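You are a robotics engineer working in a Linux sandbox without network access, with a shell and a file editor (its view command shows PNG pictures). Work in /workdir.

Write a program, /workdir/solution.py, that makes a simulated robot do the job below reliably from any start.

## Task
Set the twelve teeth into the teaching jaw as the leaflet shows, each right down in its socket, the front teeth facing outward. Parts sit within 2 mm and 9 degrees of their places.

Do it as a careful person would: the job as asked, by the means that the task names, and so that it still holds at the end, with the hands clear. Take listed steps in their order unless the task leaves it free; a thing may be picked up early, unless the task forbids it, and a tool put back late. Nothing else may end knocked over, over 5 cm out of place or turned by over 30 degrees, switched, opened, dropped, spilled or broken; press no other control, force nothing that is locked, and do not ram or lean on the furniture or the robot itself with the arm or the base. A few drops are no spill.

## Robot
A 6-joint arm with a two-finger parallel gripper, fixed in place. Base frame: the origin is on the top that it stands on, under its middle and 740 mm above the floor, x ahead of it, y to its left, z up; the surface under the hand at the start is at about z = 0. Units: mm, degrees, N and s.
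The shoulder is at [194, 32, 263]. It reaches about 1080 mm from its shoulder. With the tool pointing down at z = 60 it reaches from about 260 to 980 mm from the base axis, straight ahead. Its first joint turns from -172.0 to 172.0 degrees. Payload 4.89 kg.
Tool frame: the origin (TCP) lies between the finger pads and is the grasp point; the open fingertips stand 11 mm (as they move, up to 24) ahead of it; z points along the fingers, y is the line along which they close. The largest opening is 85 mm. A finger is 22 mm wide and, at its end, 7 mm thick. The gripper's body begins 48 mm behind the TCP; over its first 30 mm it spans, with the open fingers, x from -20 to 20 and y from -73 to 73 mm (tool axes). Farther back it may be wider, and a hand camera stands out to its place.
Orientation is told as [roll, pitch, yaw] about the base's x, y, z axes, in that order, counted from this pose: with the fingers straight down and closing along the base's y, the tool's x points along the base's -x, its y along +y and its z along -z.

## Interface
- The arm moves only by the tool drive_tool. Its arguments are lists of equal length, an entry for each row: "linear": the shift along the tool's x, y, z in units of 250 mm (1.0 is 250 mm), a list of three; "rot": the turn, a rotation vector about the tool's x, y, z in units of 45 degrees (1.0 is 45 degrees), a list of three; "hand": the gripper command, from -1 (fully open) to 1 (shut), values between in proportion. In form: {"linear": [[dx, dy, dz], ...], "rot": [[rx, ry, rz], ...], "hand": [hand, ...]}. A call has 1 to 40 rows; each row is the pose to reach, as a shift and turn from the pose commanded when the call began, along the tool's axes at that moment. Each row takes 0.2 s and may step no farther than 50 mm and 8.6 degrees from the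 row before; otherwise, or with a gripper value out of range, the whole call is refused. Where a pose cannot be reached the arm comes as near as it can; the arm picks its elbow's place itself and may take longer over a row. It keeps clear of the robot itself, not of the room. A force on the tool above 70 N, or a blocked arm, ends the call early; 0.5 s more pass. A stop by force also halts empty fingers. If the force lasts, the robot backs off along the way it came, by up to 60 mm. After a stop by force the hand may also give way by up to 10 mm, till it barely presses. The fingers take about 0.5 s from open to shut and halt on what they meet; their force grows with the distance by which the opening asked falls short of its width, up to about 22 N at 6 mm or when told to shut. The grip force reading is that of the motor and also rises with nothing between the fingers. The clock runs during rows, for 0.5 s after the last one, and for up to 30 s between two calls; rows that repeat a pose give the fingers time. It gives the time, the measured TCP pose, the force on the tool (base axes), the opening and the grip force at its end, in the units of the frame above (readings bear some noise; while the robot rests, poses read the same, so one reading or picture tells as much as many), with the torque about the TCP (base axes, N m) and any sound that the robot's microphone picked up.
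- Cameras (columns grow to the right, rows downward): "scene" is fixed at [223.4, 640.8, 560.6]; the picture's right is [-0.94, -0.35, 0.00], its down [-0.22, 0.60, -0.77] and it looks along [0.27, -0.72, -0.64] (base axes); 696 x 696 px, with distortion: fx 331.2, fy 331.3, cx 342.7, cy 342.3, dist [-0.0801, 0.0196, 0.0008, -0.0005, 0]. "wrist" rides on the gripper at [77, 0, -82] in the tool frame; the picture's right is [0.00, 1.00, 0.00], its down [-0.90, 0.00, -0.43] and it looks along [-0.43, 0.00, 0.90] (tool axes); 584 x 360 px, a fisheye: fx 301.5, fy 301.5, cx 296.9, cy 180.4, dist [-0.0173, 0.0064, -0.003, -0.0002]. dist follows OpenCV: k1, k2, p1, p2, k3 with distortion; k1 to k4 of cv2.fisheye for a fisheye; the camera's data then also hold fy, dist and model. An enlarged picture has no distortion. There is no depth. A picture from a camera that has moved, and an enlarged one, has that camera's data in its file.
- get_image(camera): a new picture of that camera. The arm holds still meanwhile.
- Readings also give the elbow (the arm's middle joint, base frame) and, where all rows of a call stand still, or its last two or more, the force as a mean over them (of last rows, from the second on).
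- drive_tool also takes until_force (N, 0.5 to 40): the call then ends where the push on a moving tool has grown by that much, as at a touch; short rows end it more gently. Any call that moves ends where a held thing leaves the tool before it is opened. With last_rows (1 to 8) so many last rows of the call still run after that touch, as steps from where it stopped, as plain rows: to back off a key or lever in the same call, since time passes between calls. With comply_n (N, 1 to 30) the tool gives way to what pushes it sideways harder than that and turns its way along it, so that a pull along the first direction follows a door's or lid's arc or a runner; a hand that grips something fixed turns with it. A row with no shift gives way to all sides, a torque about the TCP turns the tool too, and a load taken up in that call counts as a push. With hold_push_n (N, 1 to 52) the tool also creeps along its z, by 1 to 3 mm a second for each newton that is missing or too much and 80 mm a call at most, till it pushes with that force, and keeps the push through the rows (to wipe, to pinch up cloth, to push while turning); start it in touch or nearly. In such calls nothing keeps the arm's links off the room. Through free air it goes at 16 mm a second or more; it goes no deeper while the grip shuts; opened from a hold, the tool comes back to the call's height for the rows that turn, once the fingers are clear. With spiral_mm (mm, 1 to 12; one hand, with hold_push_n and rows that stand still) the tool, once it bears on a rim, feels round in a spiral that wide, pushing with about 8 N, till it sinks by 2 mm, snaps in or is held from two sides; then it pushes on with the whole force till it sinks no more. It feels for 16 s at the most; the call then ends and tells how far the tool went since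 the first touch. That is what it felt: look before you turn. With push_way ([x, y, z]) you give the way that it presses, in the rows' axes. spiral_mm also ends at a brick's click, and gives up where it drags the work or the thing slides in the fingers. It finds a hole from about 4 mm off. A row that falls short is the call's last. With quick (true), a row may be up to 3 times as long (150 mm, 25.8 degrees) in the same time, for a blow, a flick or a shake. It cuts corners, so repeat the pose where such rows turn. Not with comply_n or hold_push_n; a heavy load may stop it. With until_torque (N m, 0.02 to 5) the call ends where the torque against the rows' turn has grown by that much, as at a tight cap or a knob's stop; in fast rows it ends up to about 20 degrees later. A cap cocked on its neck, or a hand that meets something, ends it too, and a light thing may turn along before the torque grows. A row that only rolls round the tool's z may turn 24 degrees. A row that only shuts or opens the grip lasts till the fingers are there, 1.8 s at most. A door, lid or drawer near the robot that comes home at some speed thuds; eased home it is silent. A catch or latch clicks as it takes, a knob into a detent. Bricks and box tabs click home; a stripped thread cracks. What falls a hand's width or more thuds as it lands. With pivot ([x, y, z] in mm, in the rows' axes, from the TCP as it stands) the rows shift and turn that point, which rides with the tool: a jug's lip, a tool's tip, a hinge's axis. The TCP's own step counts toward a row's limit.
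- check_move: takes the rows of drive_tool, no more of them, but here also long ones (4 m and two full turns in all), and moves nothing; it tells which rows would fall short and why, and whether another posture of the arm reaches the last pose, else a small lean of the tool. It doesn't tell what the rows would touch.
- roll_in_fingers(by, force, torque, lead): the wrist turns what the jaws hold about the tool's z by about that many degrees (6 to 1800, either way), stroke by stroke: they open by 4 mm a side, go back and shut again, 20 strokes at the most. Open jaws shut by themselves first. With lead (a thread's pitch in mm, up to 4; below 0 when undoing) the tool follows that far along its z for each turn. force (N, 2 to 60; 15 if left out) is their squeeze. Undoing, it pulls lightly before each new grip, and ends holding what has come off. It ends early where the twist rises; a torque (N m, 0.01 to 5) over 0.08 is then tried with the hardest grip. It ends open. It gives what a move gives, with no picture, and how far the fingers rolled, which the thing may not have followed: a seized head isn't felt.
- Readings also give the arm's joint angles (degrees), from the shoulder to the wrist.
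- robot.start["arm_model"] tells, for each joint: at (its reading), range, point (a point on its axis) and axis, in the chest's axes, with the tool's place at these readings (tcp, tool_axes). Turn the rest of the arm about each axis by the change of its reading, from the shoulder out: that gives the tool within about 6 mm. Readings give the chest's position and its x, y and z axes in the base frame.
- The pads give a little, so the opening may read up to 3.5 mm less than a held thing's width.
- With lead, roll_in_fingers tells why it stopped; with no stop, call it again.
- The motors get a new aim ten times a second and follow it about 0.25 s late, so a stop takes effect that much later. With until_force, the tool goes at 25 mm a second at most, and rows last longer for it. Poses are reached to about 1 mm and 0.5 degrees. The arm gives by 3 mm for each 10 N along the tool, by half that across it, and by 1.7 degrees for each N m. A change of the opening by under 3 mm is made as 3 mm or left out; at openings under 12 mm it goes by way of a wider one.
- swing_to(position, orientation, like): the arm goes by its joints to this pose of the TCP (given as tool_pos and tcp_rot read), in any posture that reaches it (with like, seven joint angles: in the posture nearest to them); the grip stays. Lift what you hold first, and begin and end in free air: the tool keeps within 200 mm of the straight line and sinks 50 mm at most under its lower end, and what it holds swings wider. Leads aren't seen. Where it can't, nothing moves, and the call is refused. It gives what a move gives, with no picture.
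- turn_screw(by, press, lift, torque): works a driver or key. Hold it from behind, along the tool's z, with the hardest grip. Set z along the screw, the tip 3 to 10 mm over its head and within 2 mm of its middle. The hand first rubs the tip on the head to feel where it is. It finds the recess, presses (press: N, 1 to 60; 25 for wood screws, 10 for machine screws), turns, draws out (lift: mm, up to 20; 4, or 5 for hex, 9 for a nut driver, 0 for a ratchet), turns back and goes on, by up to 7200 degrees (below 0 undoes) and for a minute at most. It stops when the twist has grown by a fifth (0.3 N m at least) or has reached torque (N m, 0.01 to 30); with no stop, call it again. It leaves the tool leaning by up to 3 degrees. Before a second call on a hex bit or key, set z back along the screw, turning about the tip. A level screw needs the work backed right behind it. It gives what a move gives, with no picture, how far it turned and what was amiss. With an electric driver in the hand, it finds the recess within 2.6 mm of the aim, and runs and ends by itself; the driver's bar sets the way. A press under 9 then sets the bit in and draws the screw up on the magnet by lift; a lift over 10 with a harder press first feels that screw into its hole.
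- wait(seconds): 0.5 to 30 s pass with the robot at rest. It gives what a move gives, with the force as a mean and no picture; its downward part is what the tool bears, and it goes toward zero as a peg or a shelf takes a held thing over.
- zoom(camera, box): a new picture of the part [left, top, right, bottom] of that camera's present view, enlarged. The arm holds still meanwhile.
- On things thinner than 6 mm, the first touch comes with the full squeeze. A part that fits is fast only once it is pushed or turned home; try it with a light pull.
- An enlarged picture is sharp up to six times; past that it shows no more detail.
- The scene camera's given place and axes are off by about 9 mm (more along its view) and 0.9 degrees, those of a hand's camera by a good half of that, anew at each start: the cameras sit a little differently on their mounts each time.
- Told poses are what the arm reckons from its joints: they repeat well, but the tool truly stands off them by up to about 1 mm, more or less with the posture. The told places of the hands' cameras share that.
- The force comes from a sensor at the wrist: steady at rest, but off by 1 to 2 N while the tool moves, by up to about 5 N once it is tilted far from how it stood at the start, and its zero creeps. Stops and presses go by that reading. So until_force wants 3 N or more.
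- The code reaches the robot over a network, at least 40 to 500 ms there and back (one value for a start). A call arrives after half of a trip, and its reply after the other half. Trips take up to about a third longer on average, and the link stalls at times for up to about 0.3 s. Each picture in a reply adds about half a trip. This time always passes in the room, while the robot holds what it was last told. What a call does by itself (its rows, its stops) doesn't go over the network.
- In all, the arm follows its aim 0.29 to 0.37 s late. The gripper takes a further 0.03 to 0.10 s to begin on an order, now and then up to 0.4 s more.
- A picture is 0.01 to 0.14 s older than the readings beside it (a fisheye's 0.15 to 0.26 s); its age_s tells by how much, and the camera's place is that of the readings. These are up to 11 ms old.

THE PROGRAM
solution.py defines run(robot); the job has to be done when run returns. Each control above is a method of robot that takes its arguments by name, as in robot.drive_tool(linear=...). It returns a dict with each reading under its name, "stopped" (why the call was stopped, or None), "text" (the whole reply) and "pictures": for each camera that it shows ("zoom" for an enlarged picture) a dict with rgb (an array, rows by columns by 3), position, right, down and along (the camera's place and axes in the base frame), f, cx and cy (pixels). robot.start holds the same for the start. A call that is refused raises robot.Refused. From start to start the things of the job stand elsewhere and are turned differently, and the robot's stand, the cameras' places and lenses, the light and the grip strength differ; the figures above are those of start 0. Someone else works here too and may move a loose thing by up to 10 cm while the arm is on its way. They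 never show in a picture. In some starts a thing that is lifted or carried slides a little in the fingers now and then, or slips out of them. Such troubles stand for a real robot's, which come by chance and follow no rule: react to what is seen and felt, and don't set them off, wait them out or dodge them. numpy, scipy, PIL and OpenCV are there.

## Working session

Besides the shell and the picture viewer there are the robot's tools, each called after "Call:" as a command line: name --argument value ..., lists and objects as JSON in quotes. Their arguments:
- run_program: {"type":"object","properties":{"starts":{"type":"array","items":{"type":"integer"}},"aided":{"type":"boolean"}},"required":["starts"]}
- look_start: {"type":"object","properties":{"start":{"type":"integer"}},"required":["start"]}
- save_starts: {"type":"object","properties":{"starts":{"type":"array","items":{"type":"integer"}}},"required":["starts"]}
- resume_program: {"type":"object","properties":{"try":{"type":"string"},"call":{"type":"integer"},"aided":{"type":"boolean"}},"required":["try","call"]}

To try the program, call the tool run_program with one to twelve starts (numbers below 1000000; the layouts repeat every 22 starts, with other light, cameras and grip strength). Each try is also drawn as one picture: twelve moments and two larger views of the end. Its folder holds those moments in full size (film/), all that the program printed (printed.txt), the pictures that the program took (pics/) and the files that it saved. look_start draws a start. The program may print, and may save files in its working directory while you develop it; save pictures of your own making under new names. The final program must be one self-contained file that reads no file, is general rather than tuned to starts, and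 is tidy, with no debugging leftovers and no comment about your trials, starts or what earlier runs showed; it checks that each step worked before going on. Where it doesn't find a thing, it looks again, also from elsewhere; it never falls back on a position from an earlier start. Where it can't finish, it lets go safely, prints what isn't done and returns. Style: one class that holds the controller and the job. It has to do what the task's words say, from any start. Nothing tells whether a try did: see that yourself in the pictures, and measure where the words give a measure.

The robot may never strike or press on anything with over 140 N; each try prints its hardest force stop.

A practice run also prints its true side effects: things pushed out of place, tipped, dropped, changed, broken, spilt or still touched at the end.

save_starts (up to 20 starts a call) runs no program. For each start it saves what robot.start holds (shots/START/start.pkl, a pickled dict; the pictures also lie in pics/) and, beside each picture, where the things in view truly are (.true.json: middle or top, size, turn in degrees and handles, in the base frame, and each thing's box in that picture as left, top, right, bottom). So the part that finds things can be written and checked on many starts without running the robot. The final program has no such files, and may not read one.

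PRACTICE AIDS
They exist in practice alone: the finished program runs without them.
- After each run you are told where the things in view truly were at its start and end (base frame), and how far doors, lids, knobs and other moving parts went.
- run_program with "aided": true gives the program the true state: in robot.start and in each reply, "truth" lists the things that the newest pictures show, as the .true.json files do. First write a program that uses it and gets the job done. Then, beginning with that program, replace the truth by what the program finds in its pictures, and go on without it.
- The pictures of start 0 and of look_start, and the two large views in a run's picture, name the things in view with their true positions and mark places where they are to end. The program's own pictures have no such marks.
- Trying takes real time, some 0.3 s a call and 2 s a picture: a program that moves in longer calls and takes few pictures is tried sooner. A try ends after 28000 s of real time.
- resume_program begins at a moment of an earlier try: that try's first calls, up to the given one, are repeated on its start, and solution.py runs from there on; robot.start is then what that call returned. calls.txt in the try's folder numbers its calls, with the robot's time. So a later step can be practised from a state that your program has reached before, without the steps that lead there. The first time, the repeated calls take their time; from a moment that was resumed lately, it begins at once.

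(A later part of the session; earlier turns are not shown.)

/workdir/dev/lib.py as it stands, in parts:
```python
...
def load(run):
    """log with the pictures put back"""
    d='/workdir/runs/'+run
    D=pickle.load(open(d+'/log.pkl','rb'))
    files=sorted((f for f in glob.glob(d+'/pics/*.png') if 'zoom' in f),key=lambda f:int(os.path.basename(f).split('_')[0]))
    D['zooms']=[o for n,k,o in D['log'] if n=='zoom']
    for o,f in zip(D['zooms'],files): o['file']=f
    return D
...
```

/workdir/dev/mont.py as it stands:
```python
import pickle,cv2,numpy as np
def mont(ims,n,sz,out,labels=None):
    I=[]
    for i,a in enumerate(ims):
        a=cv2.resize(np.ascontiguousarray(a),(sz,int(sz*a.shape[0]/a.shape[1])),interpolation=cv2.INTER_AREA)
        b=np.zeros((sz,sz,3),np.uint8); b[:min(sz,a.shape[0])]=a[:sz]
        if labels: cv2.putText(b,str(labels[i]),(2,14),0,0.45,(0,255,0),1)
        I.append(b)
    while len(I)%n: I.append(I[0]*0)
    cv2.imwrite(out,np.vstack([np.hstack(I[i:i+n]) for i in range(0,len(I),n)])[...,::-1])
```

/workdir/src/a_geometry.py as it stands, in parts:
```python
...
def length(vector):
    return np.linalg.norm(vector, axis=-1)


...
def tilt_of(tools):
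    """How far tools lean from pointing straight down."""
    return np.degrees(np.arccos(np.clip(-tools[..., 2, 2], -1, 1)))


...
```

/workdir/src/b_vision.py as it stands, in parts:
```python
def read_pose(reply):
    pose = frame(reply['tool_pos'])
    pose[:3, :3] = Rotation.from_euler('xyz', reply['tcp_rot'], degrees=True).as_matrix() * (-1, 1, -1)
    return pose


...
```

```bash
cd /workdir && cat src/a_geometry.py
```

```text
"""Sets twelve model teeth into a teaching jaw, in the order of its leaflet.

The hand camera is calibrated on the jaw's sockets. Each tooth's kind and pose come from fitting
its outline in several pictures. A tooth goes straight into its socket where one grip suits both
places; otherwise it is first stood in a hole of the tooth board, or laid down in the open.

Poses are 4 x 4 matrices, lengths are in mm and angles in degrees.
"""
import itertools
import math
from functools import lru_cache, partial
from types import SimpleNamespace as Record

import cv2
import numpy as np
from scipy.optimize import least_squares
from scipy.spatial import ConvexHull
from scipy.spatial.transform import Rotation

UP = np.array([0.0, 0.0, 1.0])
LOOKING_DOWN = np.array([[0.0, 1, 0, 0], [1, 0, 0, 0], [0, 0, -1, 0], [0, 0, 0, 1]])

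# A tooth's frame: the origin is at the root's tip, z runs to the crown and -y is its outer face.
# root: half widths at the outer and inner face, half depth. keyed: it fits one way round only.
# lying: its tilt when it lies on a level top.
# crown: (z, half width, y of the outer face, y of the inner face) for each level.
TEETH = {
    'molar': Record(
        root=(11.7, 11.7, 11.2), keyed=False, lying=81,
        crown=[(20, 12.25, -11.6, 11.6), (23.4, 14.3, -14, 14), (27.4, 15.6, -15, 15),
               (32.3, 16.15, -15.2, 15.2), (36.4, 15.95, -14.7, 14.7), (38.4, 15.1, -13.8, 13.8),
               (42.7, 11.6, -10.9, 10.9)]),
    'premolar': Record(
        root=(5.93, 5.93, 8.13), keyed=False, lying=81,
        crown=[(20, 6.55, -8.7, 8.7), (23.5, 8, -10.65, 10.65), (27.6, 9.25, -11.35, 11.35),
               (33.7, 10.2, -11.6, 11.6), (37.7, 10.05, -11, 11), (39.7, 9.35, -10, 10),
               (43, 5, -8.45, 8.45), (44.3, 1.9, -8, 8)]),
    'canine': Record(
        root=(6.23, 3.97, 8.29), keyed=True, lying=82,
        crown=[(20.2, 7.05, -8.7, 8.75), (23.4, 8.35, -9.9, 10.2), (27.6, 9.15, -10.45, 10.7),
               (34.4, 9.9, -9.9, 10.15), (41.5, 9.75, -8.1, 6.35), (46.1, 7.3, -6.3, 3.35),
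               (51.9, 2.65, -3.5, 0), (52.5, 1.55, -2.8, -0.65)]),
    'incisor': Record(
        root=(5.05, 2.85, 6.8), keyed=True, lying=84.5,
        crown=[(20.4, 5.45, -7.35, 7.3), (23.1, 6.35, -8.1, 8.3), (26.8, 7, -8.5, 8.6),
               (32.3, 7.75, -7.95, 8.15), (37.8, 8.2, -6.9, 4.55), (43, 8.3, -5.45, 1.15),
               (46.8, 8.2, -4.05, -1.25)]),
}
ROOT_TAPER = [(0, 0.49), (5, 0.81), (10.2, 1), (20.1, 1)]
TOOTH_MIDDLE = (0, 0, 25)

# The jaw's frame lies in the top of the gum, with the front teeth towards -y. Its right half:
# kind, x, y, turn, width of the mouth at the outer and inner side, its length, half width of gum.
ARCH = [('molar', 67.44, 27.86, 73.9, 26.9, 26.9, 25.9, 18),
        ('premolar', 58.56, -0.09, 70.6, 15.3, 15.3, 19.9, 16),
        ('premolar', 50.06, -21.83, 66.3, 15.3, 15.3, 19.9, 15.5),
        ('canine', 39.56, -42.34, 58.5, 17.2, 11.4, 19.9, 14.5),
        ('incisor', 9.71, -68.44, 12.9, 13.8, 8.9, 16.9, 13),
        ('incisor', 26.56, -58.97, 43.1, 13.8, 8.9, 16.9, 13)]
BUILT_IN_MOLAR = (76.0, 60.3, 76.0)
JAW_BASE = [(0, -96), (60, -69), (108, 55), (95, 91)]
JAW_MIDDLE, GUM_HEIGHT, SOCKET_DEPTH = (0, -15, 6), 50, 20

# The board's frame lies in the table top, with the leaflet towards +y.
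BOARD, HOLDER, HOLDER_X = (330, 110, 12), (88, 62, 28), 225
HOLE_SIZES = {'molar': (25.3, 24.3), 'premolar': (13.8, 18.3),
              'canine': (15.6, 18.3), 'incisor': (12.3, 15.3)}
HOLE_PLACES = {'molar': [(-167, -35), (283, 35)],
               'premolar': [(-225, -35), (167, -35), (167, 35), (225, 35)],
               'canine': [(225, -35), (283, -35)],
               'incisor': [(-283, -35), (-283, 35), (-225, 35), (-167, 35)]}
WORK_AREA = ((-310, 0, 310), (-130, 130))

# The table's frame is much like the board's. Walls stand beyond its edges at +y and -x.
TABLE, WALL_Y, WALL_X = (650, 400), 413, 775

# The leaflet's frame lies in the middle of its lower front edge.
LEAFLET_WIDTH, LEAFLET_SECTION = 420, [(0, 0), (131, 270), (195, 0)]

SHOULDER = np.array([60.0, 0.0, 263.0])
UPPER_ARM, FOREARM, WRIST_SIDE, WRIST_LINK, HAND_LENGTH = 425, 392, 134, 100, 242
JOINT_RANGE = np.array([(-167, 167), (-60, 105), (12, 156), (-60, 265), (14, 166), (-172, 172)])
PLINTH = ((-125, 153), (-225, 135), (68, 101))
MAST, MAST_RADIUS = (-90, -160), 43
FULL_OPENING = 85.2
TRAVEL_HEIGHT = 90
LEAST_ROOM, TIGHT_ROOM, AMPLE_ROOM, SOCKET_PLAY = 0.1, 1.0, 3.0, 1.8
STAGE_COST = 12
TOLERANCE, WELL_SEATED, IN_SOCKET = (1.9, 8.5), (1.25, 5.5), (6, 18)
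STEEPEST = 64
SLACK = 3
EDGE_BIAS, NEAREST = 0.1, 40
ROOT, CROWN, NECK, PLAIN = range(4)
SCATTER = np.random.default_rng(0).normal(size=(150, 6)) * np.linspace(10, 45, 150)[:, None]


def frame(shift=(0, 0, 0), turn=(0, 0, 0)):
    """The pose with this origin and rotation vector."""
    pose = np.eye(4)
    pose[:3, :3] = cv2.Rodrigues(np.radians(np.array(turn, float)))[0]
    pose[:3, 3] = shift
    return pose


def flat(x, y, z=0.0, yaw=0.0):
    return frame((x, y, z), (0, 0, yaw))


def from_axes(y, z, origin):
    pose = np.eye(4)
    pose[:3] = np.column_stack([np.cross(y, z), y, z, origin])
    return pose


def shifted(pose, by):
    pose = pose.copy()
    pose[:3, 3] += by
    return pose


def inverse(pose):
    return np.linalg.inv(pose)


def place(pose, points):
    return np.asarray(points, float) @ pose[:3, :3].T + pose[:3, 3]


def turn_of(pose):
    return Rotation.from_matrix(pose[:3, :3]).as_rotvec(degrees=True)


def length(vector):
    return np.linalg.norm(vector, axis=-1)


def unit(vector):
    return np.asarray(vector, float) / (length(vector)[..., None] + 1e-12)


def angle(a, b):
    return math.degrees(math.acos(np.clip(unit(a) @ unit(b), -1, 1)))


def gap(a, b, point=(0, 0, 0)):
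    """How far two poses are apart at a point of their frame, and by what angle."""
    cosine = ((a[:3, :3] * b[:3, :3]).sum() - 1) / 2
    return length(place(a, point) - place(b, point)), math.degrees(math.acos(np.clip(cosine, -1, 1)))


def within(a, b, limits):
    """Whether two poses of a tooth differ by less than a distance and an angle."""
    return all(np.less(gap(a, b, TOOTH_MIDDLE), limits))


def between(a, b, step):
    """The poses on the straight way from a to b, without a."""
    distance, turn = gap(a, b)
    count = max(1, math.ceil(max(distance / step, turn / 7.5)))
    swing = turn_of(inverse(a) @ b)
    return [shifted(a @ frame(turn=swing * part), (b[:3, 3] - a[:3, 3]) * part)
            for part in np.arange(1, count + 1) / count]


def ramp(value, low, high):
    return np.clip((value - low) / (high - low), 0, 1)


DIRECTIONS = np.unique(np.round(unit(np.array(
    [d for d in itertools.product(range(-2, 3), repeat=3) if any(d)])), 6), axis=0)


def solid(corners, pale=False):
    """A convex body: its faces tell what it hides, its many bounds how far off a point is."""
    corners = np.array(corners, float)
    faces = DIRECTIONS
    if len(corners) < 20:
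        faces = np.unique(np.round(ConvexHull(corners).equations[:, :3], 6), axis=0)
    faces, bounds = (np.column_stack([normals, -(corners @ normals.T).max(0)])
                     for normals in (faces, np.unique(np.vstack([faces, DIRECTIONS]), axis=0)))
    centre = (corners.min(0) + corners.max(0)) / 2
    return Record(corners=corners, faces=faces, bounds=bounds, centre=centre,
                  radius=length(corners - centre).max(), pale=pale)


def block(x, y, z, pale=False):
    return solid(list(itertools.product(x, y, z)), pale)


def moved(solids, pose, give=0.0):
    """The solids at a pose; `give` is how far they may be pushed aside."""
    back = inverse(pose)
    return [Record(corners=place(pose, s.corners), faces=s.faces @ back, bounds=s.bounds @ back + (0, 0, 0, give),
                   centre=place(pose, s.centre), radius=s.radius, pale=s.pale) for s in solids]


def clearance(balls, solids, enough=25.0):
    """The least distance from balls (x, y, z, radius) to the solids, up to `enough`."""
    least = enough
    low, high = balls[:, :3].min(0), balls[:, :3].max(0)
    widest = balls[:, 3].max()
    for body in solids:
        if length(body.centre - np.clip(body.centre, low, high)) > body.radius + widest + least:
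            continue
        near = balls[length(balls[:, :3] - body.centre) - balls[:, 3] < body.radius + least]
        for planes in (body.faces[:8], body.bounds):
            distance = (near[:, :3] @ planes[:, :3].T + planes[:, 3]).max(1) - near[:, 3]
            near = near[distance < least]
        least = distance.min(initial=least)
    return least


def hidden(eye, points, solids):
    """Which points have a solid between them and the eye."""
    rays = points - eye
    reach = length(rays)
    result = np.zeros(len(points), bool)
    for body in solids:
        offset = body.centre - eye
        near = offset @ offset - (rays @ offset / reach) ** 2 < body.radius ** 2
        if near.any():
            rate = rays[near] @ body.faces[:, :3].T
            rate[rate == 0] = 1e-9
            cross = -(body.faces[:, :3] @ eye + body.faces[:, 3]) / rate
            enter = np.where(rate < 0, cross, 0).max(1).clip(0)
            leave = np.where(rate > 0, cross, 1).min(1)
            result[near] |= enter < np.minimum(leave, 1 - 1.0 / reach[near])
    return result


def balls_at(points, radius=0.0):
    points = np.reshape(points, (-1, 3))
    return np.column_stack([points, np.full(len(points), radius)])


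def rod(start, end, radius):
    count = math.ceil(length(np.subtract(end, start)) / (0.8 * radius)) + 1
    return balls_at(np.linspace(start, end, count), radius)


def carried(pose, balls):
    return np.column_stack([place(pose, balls[:, :3]), balls[:, 3]])


def lowest(balls):
    return (balls[:, 2] - balls[:, 3]).min()


def rim(corners, z, spacing=2.0):
    """Points along the sides of a level polygon, each with its side's direction."""
    rows = []
    for start, end in zip(corners, np.roll(corners, -1, axis=0)):
        side = length(end - start)
        for part in np.linspace(1.5 / side, 1 - 1.5 / side, max(3, int(side / spacing))):
            rows.append([*(start + (end - start) * part), z, *unit(end - start), 0])
    return np.array(rows)


def either_way(kind, pose):
    """The poses in which a tooth of this kind fits a socket."""
    return [pose] if TEETH[kind].keyed else [pose, pose @ flat(0, 0, 0, 180)]


def along(corners, step):
    """The poses on the straight ways through these corners, without the first."""
    return [pose for a, b in zip(corners, corners[1:]) for pose in between(a, b, step)]


def rectangle(half_x, half_y, x=0.0, y=0.0):
    return np.array([(-1, -1), (1, -1), (1, 1), (-1, 1)]) * (half_x, half_y) + (x, y)


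@lru_cache(None)
def tooth_shape(kind):
    """A tooth as two convex point sets, root and crown."""
    outer, inner, depth = TEETH[kind].root
    root = np.array([(side * width * scale, y * scale, z) for z, scale in ROOT_TAPER
                     for width, y in ((outer, -depth), (inner, depth)) for side in (-1, 1)])
    around = np.linspace(0, 2 * np.pi, 32, endpoint=False)
    u, v = (np.sign(t) * abs(t) ** 0.69 for t in (np.cos(around), np.sin(around)))
    crown = np.vstack([np.column_stack([width * u, (back + front + (back - front) * v) / 2, z + 0 * u])
                       for z, width, front, back in TEETH[kind].crown])
    return Record(parts=(root, crown), points=np.vstack([root, crown]),
                  solids=[solid(root, True), solid(crown, True)],
                  balls=balls_at(np.vstack([root, crown[::2]])))


@lru_cache(None)
def jaw_shape():
    sockets, gum = [], []
    for (rank, (kind, x, y, yaw, outer, inner, size, width)), side in itertools.product(enumerate(ARCH), (1, -1)):
        top = flat(side * x, y, 0, side * yaw)
        mouth = place(top, np.array([(-outer, -size, 0), (outer, -size, 0),
                                     (inner, size, 0), (-inner, size, 0)]) / 2)[:, :2]
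        sockets.append(Record(kind=kind, rank=rank, pose=shifted(top, -SOCKET_DEPTH * UP), mouth=mouth,
                              rim=rim(mouth, 0)))
        gum += moved([block((-outer / 2 - 5, outer / 2 + 5), (-width, width), (-SOCKET_DEPTH, 0))], top)
    x, y, yaw = BUILT_IN_MOLAR
    molars = []
    for side in (1, -1):
        top = flat(side * x, y, 0, side * yaw)
        gum += moved([block((-23, 23), (-19, 19), (-SOCKET_DEPTH, 0))], top)
        molars.append(shifted(top, -SOCKET_DEPTH * UP))
    base = solid([(side * x, y, z) for x, y in JAW_BASE for side in (1, -1)
                  for z in (BOARD[2] - GUM_HEIGHT, -SOCKET_DEPTH)], True)
    crowns = [moved(tooth_shape('molar').solids[1:], pose)[0] for pose in molars]
    return Record(sockets=sockets, gum=gum, molars=molars, solids=gum + crowns + [base])


@lru_cache(None)
def board_shape():
    holes = [Record(kind=kind, pose=flat(x, y, BOARD[2]),
                    rim=rim(rectangle(*np.divide(HOLE_SIZES[kind], 2), x, y), HOLDER[2]))
             for kind, places in HOLE_PLACES.items() for x, y in places]
    holders = [block((x - HOLDER[0], x + HOLDER[0]), (-HOLDER[1], HOLDER[1]), (BOARD[2], HOLDER[2]))
               for x in (-HOLDER_X, HOLDER_X)]
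    plate = block((-BOARD[0], BOARD[0]), (-BOARD[1], BOARD[1]), (0, BOARD[2]))
    table = block((-900, 900), (-600, 600), (-100, 0))
    return Record(holes=holes, rims=np.vstack([hole.rim for hole in holes]), solids=holders + [plate, table])


def wall_shape():
    return [block((-1500, 1500), (WALL_Y, 900), (-100, 1500)), block((-1200, -WALL_X), (-1500, 900), (-100, 1500))]


def stand_shape():
    """The mast, the arm's pedestal and the plinth."""
    posts = [solid([place(flat(*centre, z, yaw), (radius, 0, 0)) for yaw in range(0, 360, 45) for z in (100, top)])
             for centre, radius, top in ((MAST, MAST_RADIUS, 1200), (SHOULDER[:2], 72, 250))]
    return posts + [block(*PLINTH)]


def leaflet_shape():
    return solid([(side * LEAFLET_WIDTH / 2, y, z) for y, z in LEAFLET_SECTION for side in (1, -1)], True)


def leaflet_rim():
    """The lower edge of the leaflet's face and the lower half of its sides."""
    corners = [(side * LEAFLET_WIDTH / 2, *np.multiply(LEAFLET_SECTION[1], part))
               for side, part in ((1, 0.5), (1, 0), (-1, 0), (-1, 0.5))]
    return np.array([[*point, *unit(np.subtract(end, start))] for start, end in zip(corners, corners[1:])
                     for point in rod(start, end, 5)[1:-1, :3]])


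def fingertip(opening):
    """How far the fingertips stand ahead of the TCP."""
    return np.interp(opening, (0, 21, 34, 43, 64, 85), (24.2, 24, 23.2, 22.1, 17.6, 10.9))


@lru_cache(None)
def hand_shape(opening):
    """The hand in the tool's frame: balls for clearance, solids for what it hides."""
    tip, half = fingertip(opening), opening / 2
    pad = itertools.product(np.linspace(-11, 11, 9), (half, half + 3.3, half + 6.6),
                            tip - np.array([0, 2.5, 5, 8, 11, 15, 20, 26, 32, 38]))
    back = itertools.product((-7.5, -2.5, 2.5, 7.5), (half + 10, half + 13.5),
                             tip - np.array([6.5, 10, 14, 19, 25, 31, 37]))
    joint, heel = (half + 7.5, tip - 45), (half + 28, tip - 53)
    knuckle = (58 + 0.11 * opening, -66 - 0.28 * opening)
    links = [rod((x, *start), (x, *end), 8) for x, (start, end) in
             [(side * 12, (joint, (13, -79))) for side in (-1, 1)] +
             [(side * 6, pair) for side in (-1, 1) for pair in ((joint, heel), (heel, knuckle))]]
    finger = np.vstack([balls_at(list(pad)), balls_at(list(back)), *links,
                        rod((0, *knuckle), (0, 30, -88), 14), rod((0, 0, -68), (0, 22, -72), 21),
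                        rod((-43, 8, -102), (-43, 8, -125), 18), balls_at((84, 6, -103), 24)])
    body = [rod((0, 0, -118), (0, 0, -150), 42), rod((30, 0, -135), (70, 0, -120), 15)]
    solids = [block((-width, width), (side * near, side * far), z) for side in (-1, 1)
              for width, near, far, z in ((11.3, half - 0.3, half + 7, (tip - 38, tip + 0.3)),
                                          (8, half + 6, half + 14, (tip - 45, tip - 6)),
                                          (20, half, half + 38, (-60, tip - 37)))]
    return Record(balls=np.vstack([finger, finger * (1, -1, 1, 1), *body]), solids=solids)


@lru_cache(None)
def hand_outline():
    """Few balls that stand for the open hand."""
    balls = hand_shape(85).balls
    return np.vstack([balls[balls[:, 3] > 10], rod((0, -45, 0), (0, 45, 0), 20)])


def joints_for(tool):
    """The six joint angles for a tool pose with the elbow up, or None if it is out of reach."""
    x, z = tool[:3, 0], tool[:3, 2]
    wx, wy, wz = tool[:3, 3] - HAND_LENGTH * z - SHOULDER
    if math.hypot(wx, wy) < WRIST_SIDE + 25:
        return None
    base = math.atan2(wy, wx) - math.asin(WRIST_SIDE / math.hypot(wx, wy))
    c, s = math.cos(base), math.sin(base)
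    lean = math.atan2(-z[0] * c - z[1] * s, -z[2])
    out = wx * c + wy * s - WRIST_LINK * math.cos(lean)
    up = wz + WRIST_LINK * math.sin(lean)
    cosine = (out ** 2 + up ** 2 - UPPER_ARM ** 2 - FOREARM ** 2) / (2 * UPPER_ARM * FOREARM)
    if abs(cosine) > 1:
        return None
    elbow = math.acos(cosine)
    shoulder = math.atan2(out, up) - math.atan2(FOREARM * math.sin(elbow), UPPER_ARM + FOREARM * cosine)
    link = np.array([c * math.cos(lean), s * math.cos(lean), -math.sin(lean)])
    return np.degrees([base, shoulder, elbow, shoulder + elbow - lean,
                       math.acos(max(-1, min(1, z[1] * c - z[0] * s))),
                       math.atan2(link @ tool[:3, 1], -link @ x)])


def joint_slack(joints):
    """How far joint angles are from the ends of their ranges."""
    if joints is None:
        return -math.inf
    return min((joints - JOINT_RANGE[:, 0]).min(), (JOINT_RANGE[:, 1] - joints).min())


def arm_at(joints):
    """The tool pose at these joint angles, and the arm's joints and axes on the way there."""
    base, shoulder, elbow, wrist, swing, roll = np.radians(joints)
    out = np.array([math.cos(base), math.sin(base), 0])
    side = np.array([-out[1], out[0], 0])
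    lean = shoulder + elbow - wrist
    link = out * math.cos(lean) - UP * math.sin(lean)
    z = side * math.cos(swing) - (out * math.sin(lean) + UP * math.cos(lean)) * math.sin(swing)
    at_elbow = SHOULDER + UPPER_ARM * (out * math.sin(shoulder) + UP * math.cos(shoulder))
    at_wrist = at_elbow + FOREARM * (out * math.sin(shoulder + elbow) + UP * math.cos(shoulder + elbow))
    at_hand = at_wrist + WRIST_SIDE * side + WRIST_LINK * link
    y = link * math.sin(roll) - np.cross(z, link) * math.cos(roll)
    return Record(tool=from_axes(y, z, at_hand + HAND_LENGTH * z), elbow=at_elbow, wrist=at_wrist,
                  hand=at_hand, side=side, link=link, z=z)


def arm_balls(joints):
    """The arm as balls: its upper arm, its forearm, its wrist, and the forearm's end beyond the wrist."""
    arm = arm_at(joints)
    side = arm.side
    upper_arm = [rod(SHOULDER, SHOULDER + 145 * side, 64), rod(SHOULDER + 138 * side, arm.elbow + 138 * side, 52),
                 balls_at(SHOULDER + 150 * side, 80), balls_at(arm.elbow + 170 * side, 86)]
    forearm = [rod(arm.elbow, arm.elbow + 145 * side, 62), rod(arm.elbow, arm.wrist, 46)]
    wrist = [rod(arm.wrist - 10 * side, arm.wrist + WRIST_SIDE * side, 46),
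             rod(arm.hand - (WRIST_LINK + 15) * arm.link, arm.hand, 46),
             rod(arm.hand - 15 * arm.z, arm.hand + 100 * arm.z, 45)]
    end = balls_at(arm.wrist + 36 * unit(arm.wrist - arm.elbow), 50)
    return np.vstack(upper_arm), np.vstack(forearm), np.vstack(wrist), end


def joint_steps(first, last):
    return list(np.linspace(first, last, int(abs(last - first).max() / 5) + 2)[1:])


def swing(start, end, straight=False):
    """The poses on the way between two poses with the joints turning evenly, or None.

    On a straight way the tool turns likewise, but its origin keeps to the line.
    """
    first, last = joints_for(start), joints_for(end)
    if first is None or last is None:
        return None
    corners = np.array([arm_at(joints).tool for joints in joint_steps(first, last)])
    if straight:
        corners[:, :3, 3] = np.linspace(start[:3, 3], end[:3, 3], len(corners) + 1)[1:]
    return along([start, *corners], 42)


def detour(start, end, free):
    """A winding way through free poses, grown from both ends towards scattered postures, or None."""
    first, last = joints_for(start), joints_for(end)
    if first is None or last is None:
        return None
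    trees = [[first]], [[last]]
    for aim in (first + last) / 2 + SCATTER:
        for tree in trees:
            path = min(tree, key=lambda path: length(path[-1] - aim))
            tree.append(path + list(itertools.takewhile(
                lambda joints: joint_slack(joints) > 0 and free(arm_at(joints).tool), joint_steps(path[-1], aim))))
        there, back = (tree[-1] for tree in trees)
        if np.allclose(there[-1], back[-1]):
            return along([arm_at(joints).tool for joints in there + back[-2::-1]], 42)
    return None


def ball_gap(these, those):
    return (length(these[:, None, :3] - those[:, :3]) - these[:, None, 3] - those[:, 3]).min()


def pinches(kind):
    """Lines along which the fingers can close on a tooth: direction, points touched, and a cost."""
    shape = tooth_shape(kind)
    lines = [(flat(0, 0, 0, roll)[:3, 1], shape.points, {0: 0, 90: 14}.get(roll, 18)) for roll in range(0, 180, 15)]
    lines += [(unit((x, y, 6)), shape.points, 25) for x, y in ((0, 0), (1, 0), (-1, 0), (0, 1), (0, -1))]
    lines += [(axis, shape.parts[0], 15) for axis in np.eye(3)[int(TEETH[kind].keyed):2]]
    for axis, points, cost in lines:
        ends = np.array([np.average(points, 0, np.exp(side * points @ axis / 0.15)) for side in (1, -1)])
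        skew = angle(ends[0] - ends[1], axis)
        if skew < 22:
            yield Record(axis=axis, ends=ends, width=np.ptp(points @ axis), cost=cost + skew * (cost > 0),
                         by_root=points is shape.parts[0])


@lru_cache(None)
def grips(kind):
    """Ways to hold a tooth: the tool's poses in the tooth's frame, widths, fingertip corners and costs."""
    rows = []
    for pinch, slant in itertools.product(pinches(kind), range(-170, 181, 10)):
        straight = -UP if abs(pinch.axis[2]) < 0.5 else unit(np.cross(pinch.axis, (0, 1, 0)))
        inward = place(frame(turn=pinch.axis * slant), straight)
        tip = fingertip(pinch.width)
        pads = np.array(list(itertools.product((-11, 11), (-pinch.width / 2 - 6.6, pinch.width / 2 + 6.6),
                                               (tip, tip - 38))))
        for side in (1, -1):
            middle = from_axes(side * pinch.axis, inward, pinch.ends.mean(0))
            spread = abs(place(inverse(middle), pinch.ends[0]))
            root_hidden = middle[2, 0] > 0.25
            for bite, offset in itertools.product((12, 9.5, 7, 4.5, 3), (0, -2, 2, -5, 5, -7, 7)):
                pose = shifted(middle, middle[:3, :3] @ (offset, 0, bite + spread[2] - tip))
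                corners, edge = place(pose, pads), 11 - abs(offset) - spread[0]
                if edge > 3 and not (pinch.by_root and corners[:, 2].max() > SOCKET_DEPTH - 0.4):
                    rows.append((pose, pinch.width, corners[::2], pinch.cost + 0.1 * min(abs(slant), 90) +
                                 10 * root_hidden + 50 / bite + 50 / edge))
    return Record(**dict(zip(('poses', 'widths', 'tips', 'costs'), map(np.array, zip(*rows)))))


@lru_cache(None)
def leans():
    """Orientations of the tool, from straight down to leaning well over."""
    return [flat(0, 0, 0, azimuth) @ frame(turn=(0, tilt, 0)) @ LOOKING_DOWN @ flat(0, 0, 0, roll)
            for tilt in (0, 15, 30) for azimuth in range(0, 360, 30) for roll in range(0, 360 if tilt else 1, 90)]


def tilt_of(tools):
    """How far tools lean from pointing straight down."""
    return np.degrees(np.arccos(np.clip(-tools[..., 2, 2], -1, 1)))


def resemble(tools, other):
    """Which of the tool poses are much like the other."""
    return (length(tools[:, :3, 3] - other[:3, 3]) < 8) & (abs(tools - other)[:, :3, :3].max((1, 2)) < 0.25)


def resting_poses(kind):
    """A tooth standing, lying on its sides and lying on its faces, each with the least cost of going on."""
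    lying = frame(turn=(0, TEETH[kind].lying, 0))
    turns = [(np.eye(4), 10)] + [(lying @ flat(0, 0, 0, roll), 45 + roll % 180 / 5) for roll in (0, 90, 180, 270)]
    points = tooth_shape(kind).points
    return [(shifted(turn, -np.append(place(turn, TOOTH_MIDDLE)[:2], place(turn, points)[:, 2].min())), cost)
            for turn, cost in turns]


def seat_at(pose, depth, cost=0, short=0, socket=None):
    """A place to set a tooth, so deep in a hole. It is let go `short` of the floor, and slides the rest."""
    return Record(pose=shifted(pose, short * UP), depth=max(0, depth - short), cost=cost, short=short, socket=socket)
```

```bash
cd /workdir && ls runs | tail -30; ls runs/034_start215; cat runs/034_start215/printed.txt; grep -n "plan\|slid\|grip\|nudge" runs/034_start215/notes.txt | cut -c1-220 | head -80; cat dev/show.py; cat dev/lib.py
```

```text
030_start126
031_start126
032_start200
032_start201
032_start202
032_start203
032_start204
032_start205
032_start206
032_start207
032_start208
032_start209
032_start210
033_start200
033_start201
033_start202
033_start204
033_start210
034_start211
034_start212
034_start213
034_start214
034_start215
034_start216
034_start217
034_start218
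034_start219
034_start220
034_start221
034_start223
calls.txt
film
film.png
log.pkl
notes.txt
pics
printed.txt
solution.py
Trouble: the arm stopped on its way: stopped in row 11: the held thing left the tool; the commanded pose is no
Trouble: the arm stopped on its way: stopped in row 8: the held thing left the tool; the commanded pose is now
Trouble: the arm stopped on its way: stopped in row 9: the held thing left the tool; the commanded pose is now
Not done, not right in their sockets: premolar.
cpu 130 seated 11
14:154 plan molar 11.86 socket 30.40 43.40 0.69
16:159 grip 30.00 30.40 (0.81 0.21) (-0.10 1.10 3.10)
17:162 slid 0.64 (0.61 1.49)
20:164 slid 0.76 (0.72 2.14)
25:172 plan molar 11.76 socket 30.40 43.40 0.29
27:177 grip 30.00 30.40 (0.76 0.42) (0.70 0.20 0.80)
32:204 plan molar 71.79 socket 30.40 43.40 29.36
34:211 grip 30.40 30.40 (0.44 0.64) (0.40 1.50 -0.20)
35:215 slid 0.81 (0.28 1.55)
38:217 slid 0.87 (0.33 3.65)
43:224 plan premolar 29.24 socket 23.20 36.20 10.37
45:229 grip 22.80 23.20 (0.45 0.35) (0.40 0.60 0.10)
46:232 slid 0.86 (0.66 0.65)
49:234 slid 0.87 (0.44 0.74)
54:241 plan premolar 10.73 socket 23.20 36.20 0.21
56:246 grip 22.80 23.20 (0.67 0.27) (0.80 0.50 -0.10)
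60:266 plan premolar 92.33 0 23.20 36.20 9.15
62:273 grip 23.20 23.20 (0.68 0.39) (0.70 1.00 0.30)
63:277 slid 0.75 (0.84 1.95)
67:285 plan premolar 142.59 0 44.49 57.49 27.05
69:291 grip 44.40 44.49 (0.52 0.31) (1.20 0.60 1.40)
70:295 slid 0.78 (0.50 4.26)
74:303 plan premolar 54.42 socket 23.20 36.20 60.42
76:314 grip 23.20 23.20 (0.42 0.10) (0.90 2.20 -0.30)
77:321 slid 0.67 (0.51 1.13)
80:323 slid 0.66 (0.40 1.98)
85:331 plan premolar 55.77 socket 23.20 36.20 60.59
87:338 grip 23.20 23.20 (0.48 0.47) (1.50 0.00 0.60)
90:406 plan canine 50.72 16 19.80 32.80 10.03
92:412 grip 19.60 19.80 (0.64 0.17) (1.40 0.40 0.70)
93:415 slid 0.77 (0.41 1.57)
96:417 slid 0.84 (0.35 1.38)
100:424 plan premolar 153.82 0 20.40 28.40 36.80
102:431 grip 20.40 20.40 (0.83 0.40) (1.20 -0.90 0.60)
103:437 slid 0.84 (0.54 1.50)
107:445 plan premolar 79.31 16 20.40 33.40 54.24
109:452 grip 20.40 20.40 (0.69 0.30) (0.60 1.90 -0.60)
110:458 slid 0.77 (0.99 3.86)
113:460 slid 0.78 (0.96 1.86)
117:467 plan premolar 10.05 socket 23.20 36.20 0.95
119:472 grip 22.80 23.20 (0.87 0.40) (1.10 0.70 0.40)
120:475 slid 0.88 (0.53 1.33)
123:477 slid 0.85 (1.21 1.09)
134:587 plan canine 55.93 11 21.15 34.15 29.72
136:592 grip 20.80 21.15 (0.47 0.44) (1.70 -0.50 0.10)
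137:598 slid 0.81 (0.26 2.40)
140:600 slid 0.75 (0.34 3.02)
144:606 plan canine 15.72 socket 21.15 34.15 0.27
146:612 grip 21.20 21.15 (0.94 0.32) (0.70 -0.10 0.20)
147:616 slid 0.89 (1.29 1.14)
150:618 slid 0.90 (0.65 0.88)
155:626 plan canine 15.69 socket 21.15 34.15 0.11
157:632 grip 21.20 21.15 (0.39 0.42) (1.20 0.40 -0.30)
158:636 slid 0.85 (0.79 1.96)
161:638 slid 0.91 (0.35 1.05)
166:645 plan incisor 160.09 0 17.10 30.10 23.63
168:652 grip 17.20 17.10 (0.42 0.39) (1.40 0.50 -0.10)
169:656 slid 0.78 (0.99 2.22)
173:663 plan incisor 32.91 socket 16.60 29.60 0.37
175:669 grip 16.40 16.60 (1.09 0.25) (1.00 1.10 0.10)
176:672 slid 0.77 (0.33 1.10)
179:674 slid 0.89 (0.53 1.07)
184:681 plan incisor 21.08 socket 17.10 30.10 0.16
186:687 grip 17.20 17.10 (1.06 0.13) (1.40 1.00 0.40)
187:690 slid 0.86 (0.81 0.54)
190:692 slid 0.85 (0.78 1.06)
195:699 plan incisor 40.01 socket 17.10 30.10 9.94
197:704 grip 17.20 17.10 (0.40 0.21) (1.40 0.20 0.30)
198:707 slid 0.76 (0.38 1.77)
201:709 slid 0.89 (0.44 1.00)
206:716 plan incisor 24.87 socket 17.10 30.10 0.20
208:721 grip 17.20 17.10 (0.47 0.11) (1.10 0.30 0.30)
209:726 slid 0.87 (0.88 0.57)
212:728 slid 0.87 (0.43 0.64)
229:746 plan incisor 57.20 socket 17.51 30.51 5.60
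231:751 grip 17.60 17.51 (0.35 0.08) (1.40 0.20 0.20)
exec(open('/workdir/dev/lib.py').read())
D=load(sys.argv[1]); a,b=int(sys.argv[2]),int(sys.argv[3]); ims=[];lab=[]; quiet=len(sys.argv)>4
kind=None
for i,(n,k,o) in enumerate(D['log']):
    for N in D['notes']:
        if N['call']==i and N['w'][0] in('plan','found'): kind=N['w'][1]
    if not a<=i<=b: continue
    if n=='zoom':
        v=view_of(o,D['state']['error']); im=u8(np.float32(rgb_of(o))/255,.75)
        for N in D['notes']:
            if N['call']==i and 'pose' in N and N['w'][0]!='plan':
                kd=N.get('kind') or [M['w'][1] for M in D['notes'] if M['w'][0] in('plan','found') and (M['call']<i or M is N)][-1]
                dots(im,v,place(N['pose'],tooth_outline(kd,v,N['pose'],2.)[0]),(0,255,0),1.2)
        ims.append(im); lab.append(i)
    elif not quiet: print(i,n[:5],len(k.get('hand',[])),k.get('until_force',''),o.get('tool_pos'),o.get('tcp_rot'),o.get('opening'),o.get('ft_force'),(o.get('stopped') or '')[:70])
n=min(6,len(ims)); mont(ims[:36],n,min(480,1680//n),'m1.png',lab)
import sys,pickle,json,glob,time
sys.path.insert(0,'/workdir/dev')
from mont import mont
for _f in sorted(glob.glob('/workdir/src/[a-c]_*.py')): exec(compile(open(_f).read(),_f,'exec'))
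np.set_printoptions(precision=2,suppress=True,linewidth=160)
def things(s):
    th={}
    for c in ('scene','wrist'):
        for t in json.load(open(f'/workdir/shots/{s}/pics/000_{c}.true.json'))['things']: th[(t['name'],tuple(t['centre']))]=t
    return list(th.values())
import os
def load(run):
    """log with the pictures put back"""
    d='/workdir/runs/'+run
    D=pickle.load(open(d+'/log.pkl','rb'))
    files=sorted((f for f in glob.glob(d+'/pics/*.png') if 'zoom' in f),key=lambda f:int(os.path.basename(f).split('_')[0]))
    D['zooms']=[o for n,k,o in D['log'] if n=='zoom']
    for o,f in zip(D['zooms'],files): o['file']=f
    return D
def rgb_of(o): return cv2.imread(o['file'])[...,::-1].copy()
def view_of(o,error=np.eye(4),white=None):
    p=o['pictures']['zoom']; told=camera_pose(p)
    v=Record(told=told,camera=told@error,f=p['f'],centre=np.array([p['cx'],p['cy']]),colour=cv2.GaussianBlur(np.float32(rgb_of(o))/255,(0,0),.8),hand=[])
    if white is not None: add_layers(v,white)
    return v
def u8(a,g=1):
    a=np.uint8(255*np.clip(a,0,1)**g); return np.ascontiguousarray(np.dstack([a]*3) if a.ndim==2 else a)
def dots(im,view,pts,col=(0,255,0),r=1):
    for p in project(view,pts)[0]:
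        if abs(p).max()<1e4: cv2.circle(im,(int(round(p[0]*16)),int(round(p[1]*16))),int(r*16),col,-1,cv2.LINE_AA,4)
def yaw_of(pose):
    return math.degrees(math.atan2(pose[1, 0], pose[0, 0]))
```

```bash
cd /workdir && cat > dev/slips.py <<'EOF'
exec(open('/workdir/dev/lib.py').read())
# every slip in all dev logs: where it happened, the speed then, the carried time before
tot=0
for d in sorted(glob.glob('/workdir/runs/0[1-9]*_start*')):
    if not os.path.exists(d+'/log.pkl'): continue
    try: D=pickle.load(open(d+'/log.pkl','rb'))
    except Exception as e: continue
    if not isinstance(D,dict) or 'log' not in D: continue
    L=D['log']; prev=None; t0=None; held=0; out=[]; n=0
    for i,(nm,k,o) in enumerate(L):
        if nm!='drive_tool': continue
        if k['hand'][0]>0.99 and o['opening']>5 and t0 is None: t0=o['time_s']; i0=i; n+=1
        st=str(o.get('stopped'))
        if 'left the tool' in st:
            row=int(st.split('row ')[1].split(':')[0]); lin=np.vstack([[0,0,0],k['linear']])*250
            step=length(np.diff(lin,axis=0))
            out.append(f"  call {i} (+{i-i0}) t+{o['time_s']-(t0 or 0):.1f} row {row}/{len(step)} steps {np.round(step[max(0,row-4):row])} pos {np.round(o['tool_pos'])} tilt {tilt_of(read_pose(o)):.0f}")
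        if t0 is not None and (o['opening']<4 or k['hand'][0]<0.99): held+=o['time_s']-t0; t0=None
    print(os.path.basename(d),'grips',n,'held s',round(held)); 
    for s in out: print(s)
EOF
python3 dev/slips.py 2>&1 | tail -120
```

```text
010_start3 grips 0 held s 0
011_start3 grips 0 held s 0
012_start3 grips 2 held s 43
014_start3 grips 2 held s 82
017_start3 grips 20 held s 369
  call 280 (+1) t+3.0 row 11/11 steps [10. 10. 10.  0.] pos [ 371. -419.  140.] tilt 0
  call 318 (+2) t+6.9 row 10/20 steps [21. 21. 21. 21.] pos [ 162. -764.  256.] tilt 11
018_start12 grips 17 held s 327
018_start17 grips 15 held s 353
018_start6 grips 11 held s 240
019_start6 grips 0 held s 0
020_start6 grips 0 held s 0
021_start6 grips 0 held s 0
022_start6 grips 0 held s 0
023_start6 grips 0 held s 0
024_start24 grips 13 held s 271
024_start27 grips 16 held s 308
024_start28 grips 18 held s 404
  call 355 (+3) t+10.5 row 6/20 steps [29. 29. 28. 28.] pos [  61. -793.  259.] tilt 30
025_start44 grips 13 held s 316
025_start45 grips 12 held s 238
025_start47 grips 0 held s 0
025_start51 grips 16 held s 304
025_start52 grips 14 held s 257
025_start58 grips 14 held s 283
026_start10 grips 0 held s 0
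026_start45 grips 0 held s 0
026_start47 grips 0 held s 0
026_start9 grips 0 held s 0
027_start45 grips 14 held s 304
027_start47 grips 17 held s 344
027_start54 grips 16 held s 330
027_start62 grips 17 held s 345
027_start63 grips 13 held s 255
028_start114 grips 17 held s 367
  call 218 (+2) t+6.9 row 12/20 steps [25. 25. 25. 25.] pos [ 668. -134.  139.] tilt 0
  call 388 (+2) t+8.7 row 20/20 steps [21. 21. 21. 21.] pos [588. 160. 125.] tilt 8
028_start119 grips 14 held s 270
028_start121 grips 14 held s 253
028_start123 grips 16 held s 344
  call 241 (+2) t+7.4 row 15/20 steps [18. 18. 18. 18.] pos [ 378. -262.  141.] tilt 0
028_start125 grips 13 held s 248
028_start126 grips 13 held s 239
028_start130 grips 15 held s 282
028_start131 grips 14 held s 286
031_start126 grips 4 held s 90
033_start200 grips 16 held s 322
033_start201 grips 17 held s 367
033_start202 grips 15 held s 387
033_start204 grips 19 held s 381
033_start210 grips 16 held s 373
034_start211 grips 17 held s 358
  call 864 (+1) t+2.6 row 10/12 steps [10. 10. 10. 10.] pos [738. -26. 119.] tilt 0
034_start212 grips 15 held s 281
  call 243 (+1) t+2.8 row 11/15 steps [9. 9. 9. 9.] pos [  62. -271.  120.] tilt 29
034_start213 grips 13 held s 257
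034_start214 grips 16 held s 283
  call 388 (+2) t+5.3 row 8/20 steps [10. 10. 10. 10.] pos [ 704. -167.  139.] tilt 0
034_start215 grips 22 held s 440
  call 178 (+1) t+2.9 row 11/11 steps [10. 10. 10.  0.] pos [ 544. -635.  141.] tilt 1
  call 247 (+1) t+2.3 row 8/11 steps [10. 10. 10. 10.] pos [ 250. -251.  116.] tilt 0
  call 340 (+2) t+6.2 row 9/20 steps [17. 17. 17. 17.] pos [544. -64. 141.] tilt 50
034_start216 grips 17 held s 352
034_start217 grips 14 held s 301
034_start218 grips 14 held s 278
034_start219 grips 14 held s 295
034_start220 grips 21 held s 373
  call 160 (+1) t+2.9 row 12/13 steps [9. 9. 9. 9.] pos [ 791. -228.  139.] tilt 1
  call 437 (+1) t+2.4 row 10/12 steps [10. 10. 10. 10.] pos [904.  50. 127.] tilt 0
  call 521 (+2) t+5.6 row 10/20 steps [8. 8. 8. 8.] pos [564.  46. 139.] tilt 0
  call 548 (+2) t+7.8 row 20/20 steps [6. 6. 6. 6.] pos [589.  92. 140.] tilt 45
034_start221 grips 15 held s 268
034_start223 grips 17 held s 312
  call 333 (+2) t+6.4 row 13/20 steps [17. 17. 17. 17.] pos [ 225. -686.  125.] tilt 8
```

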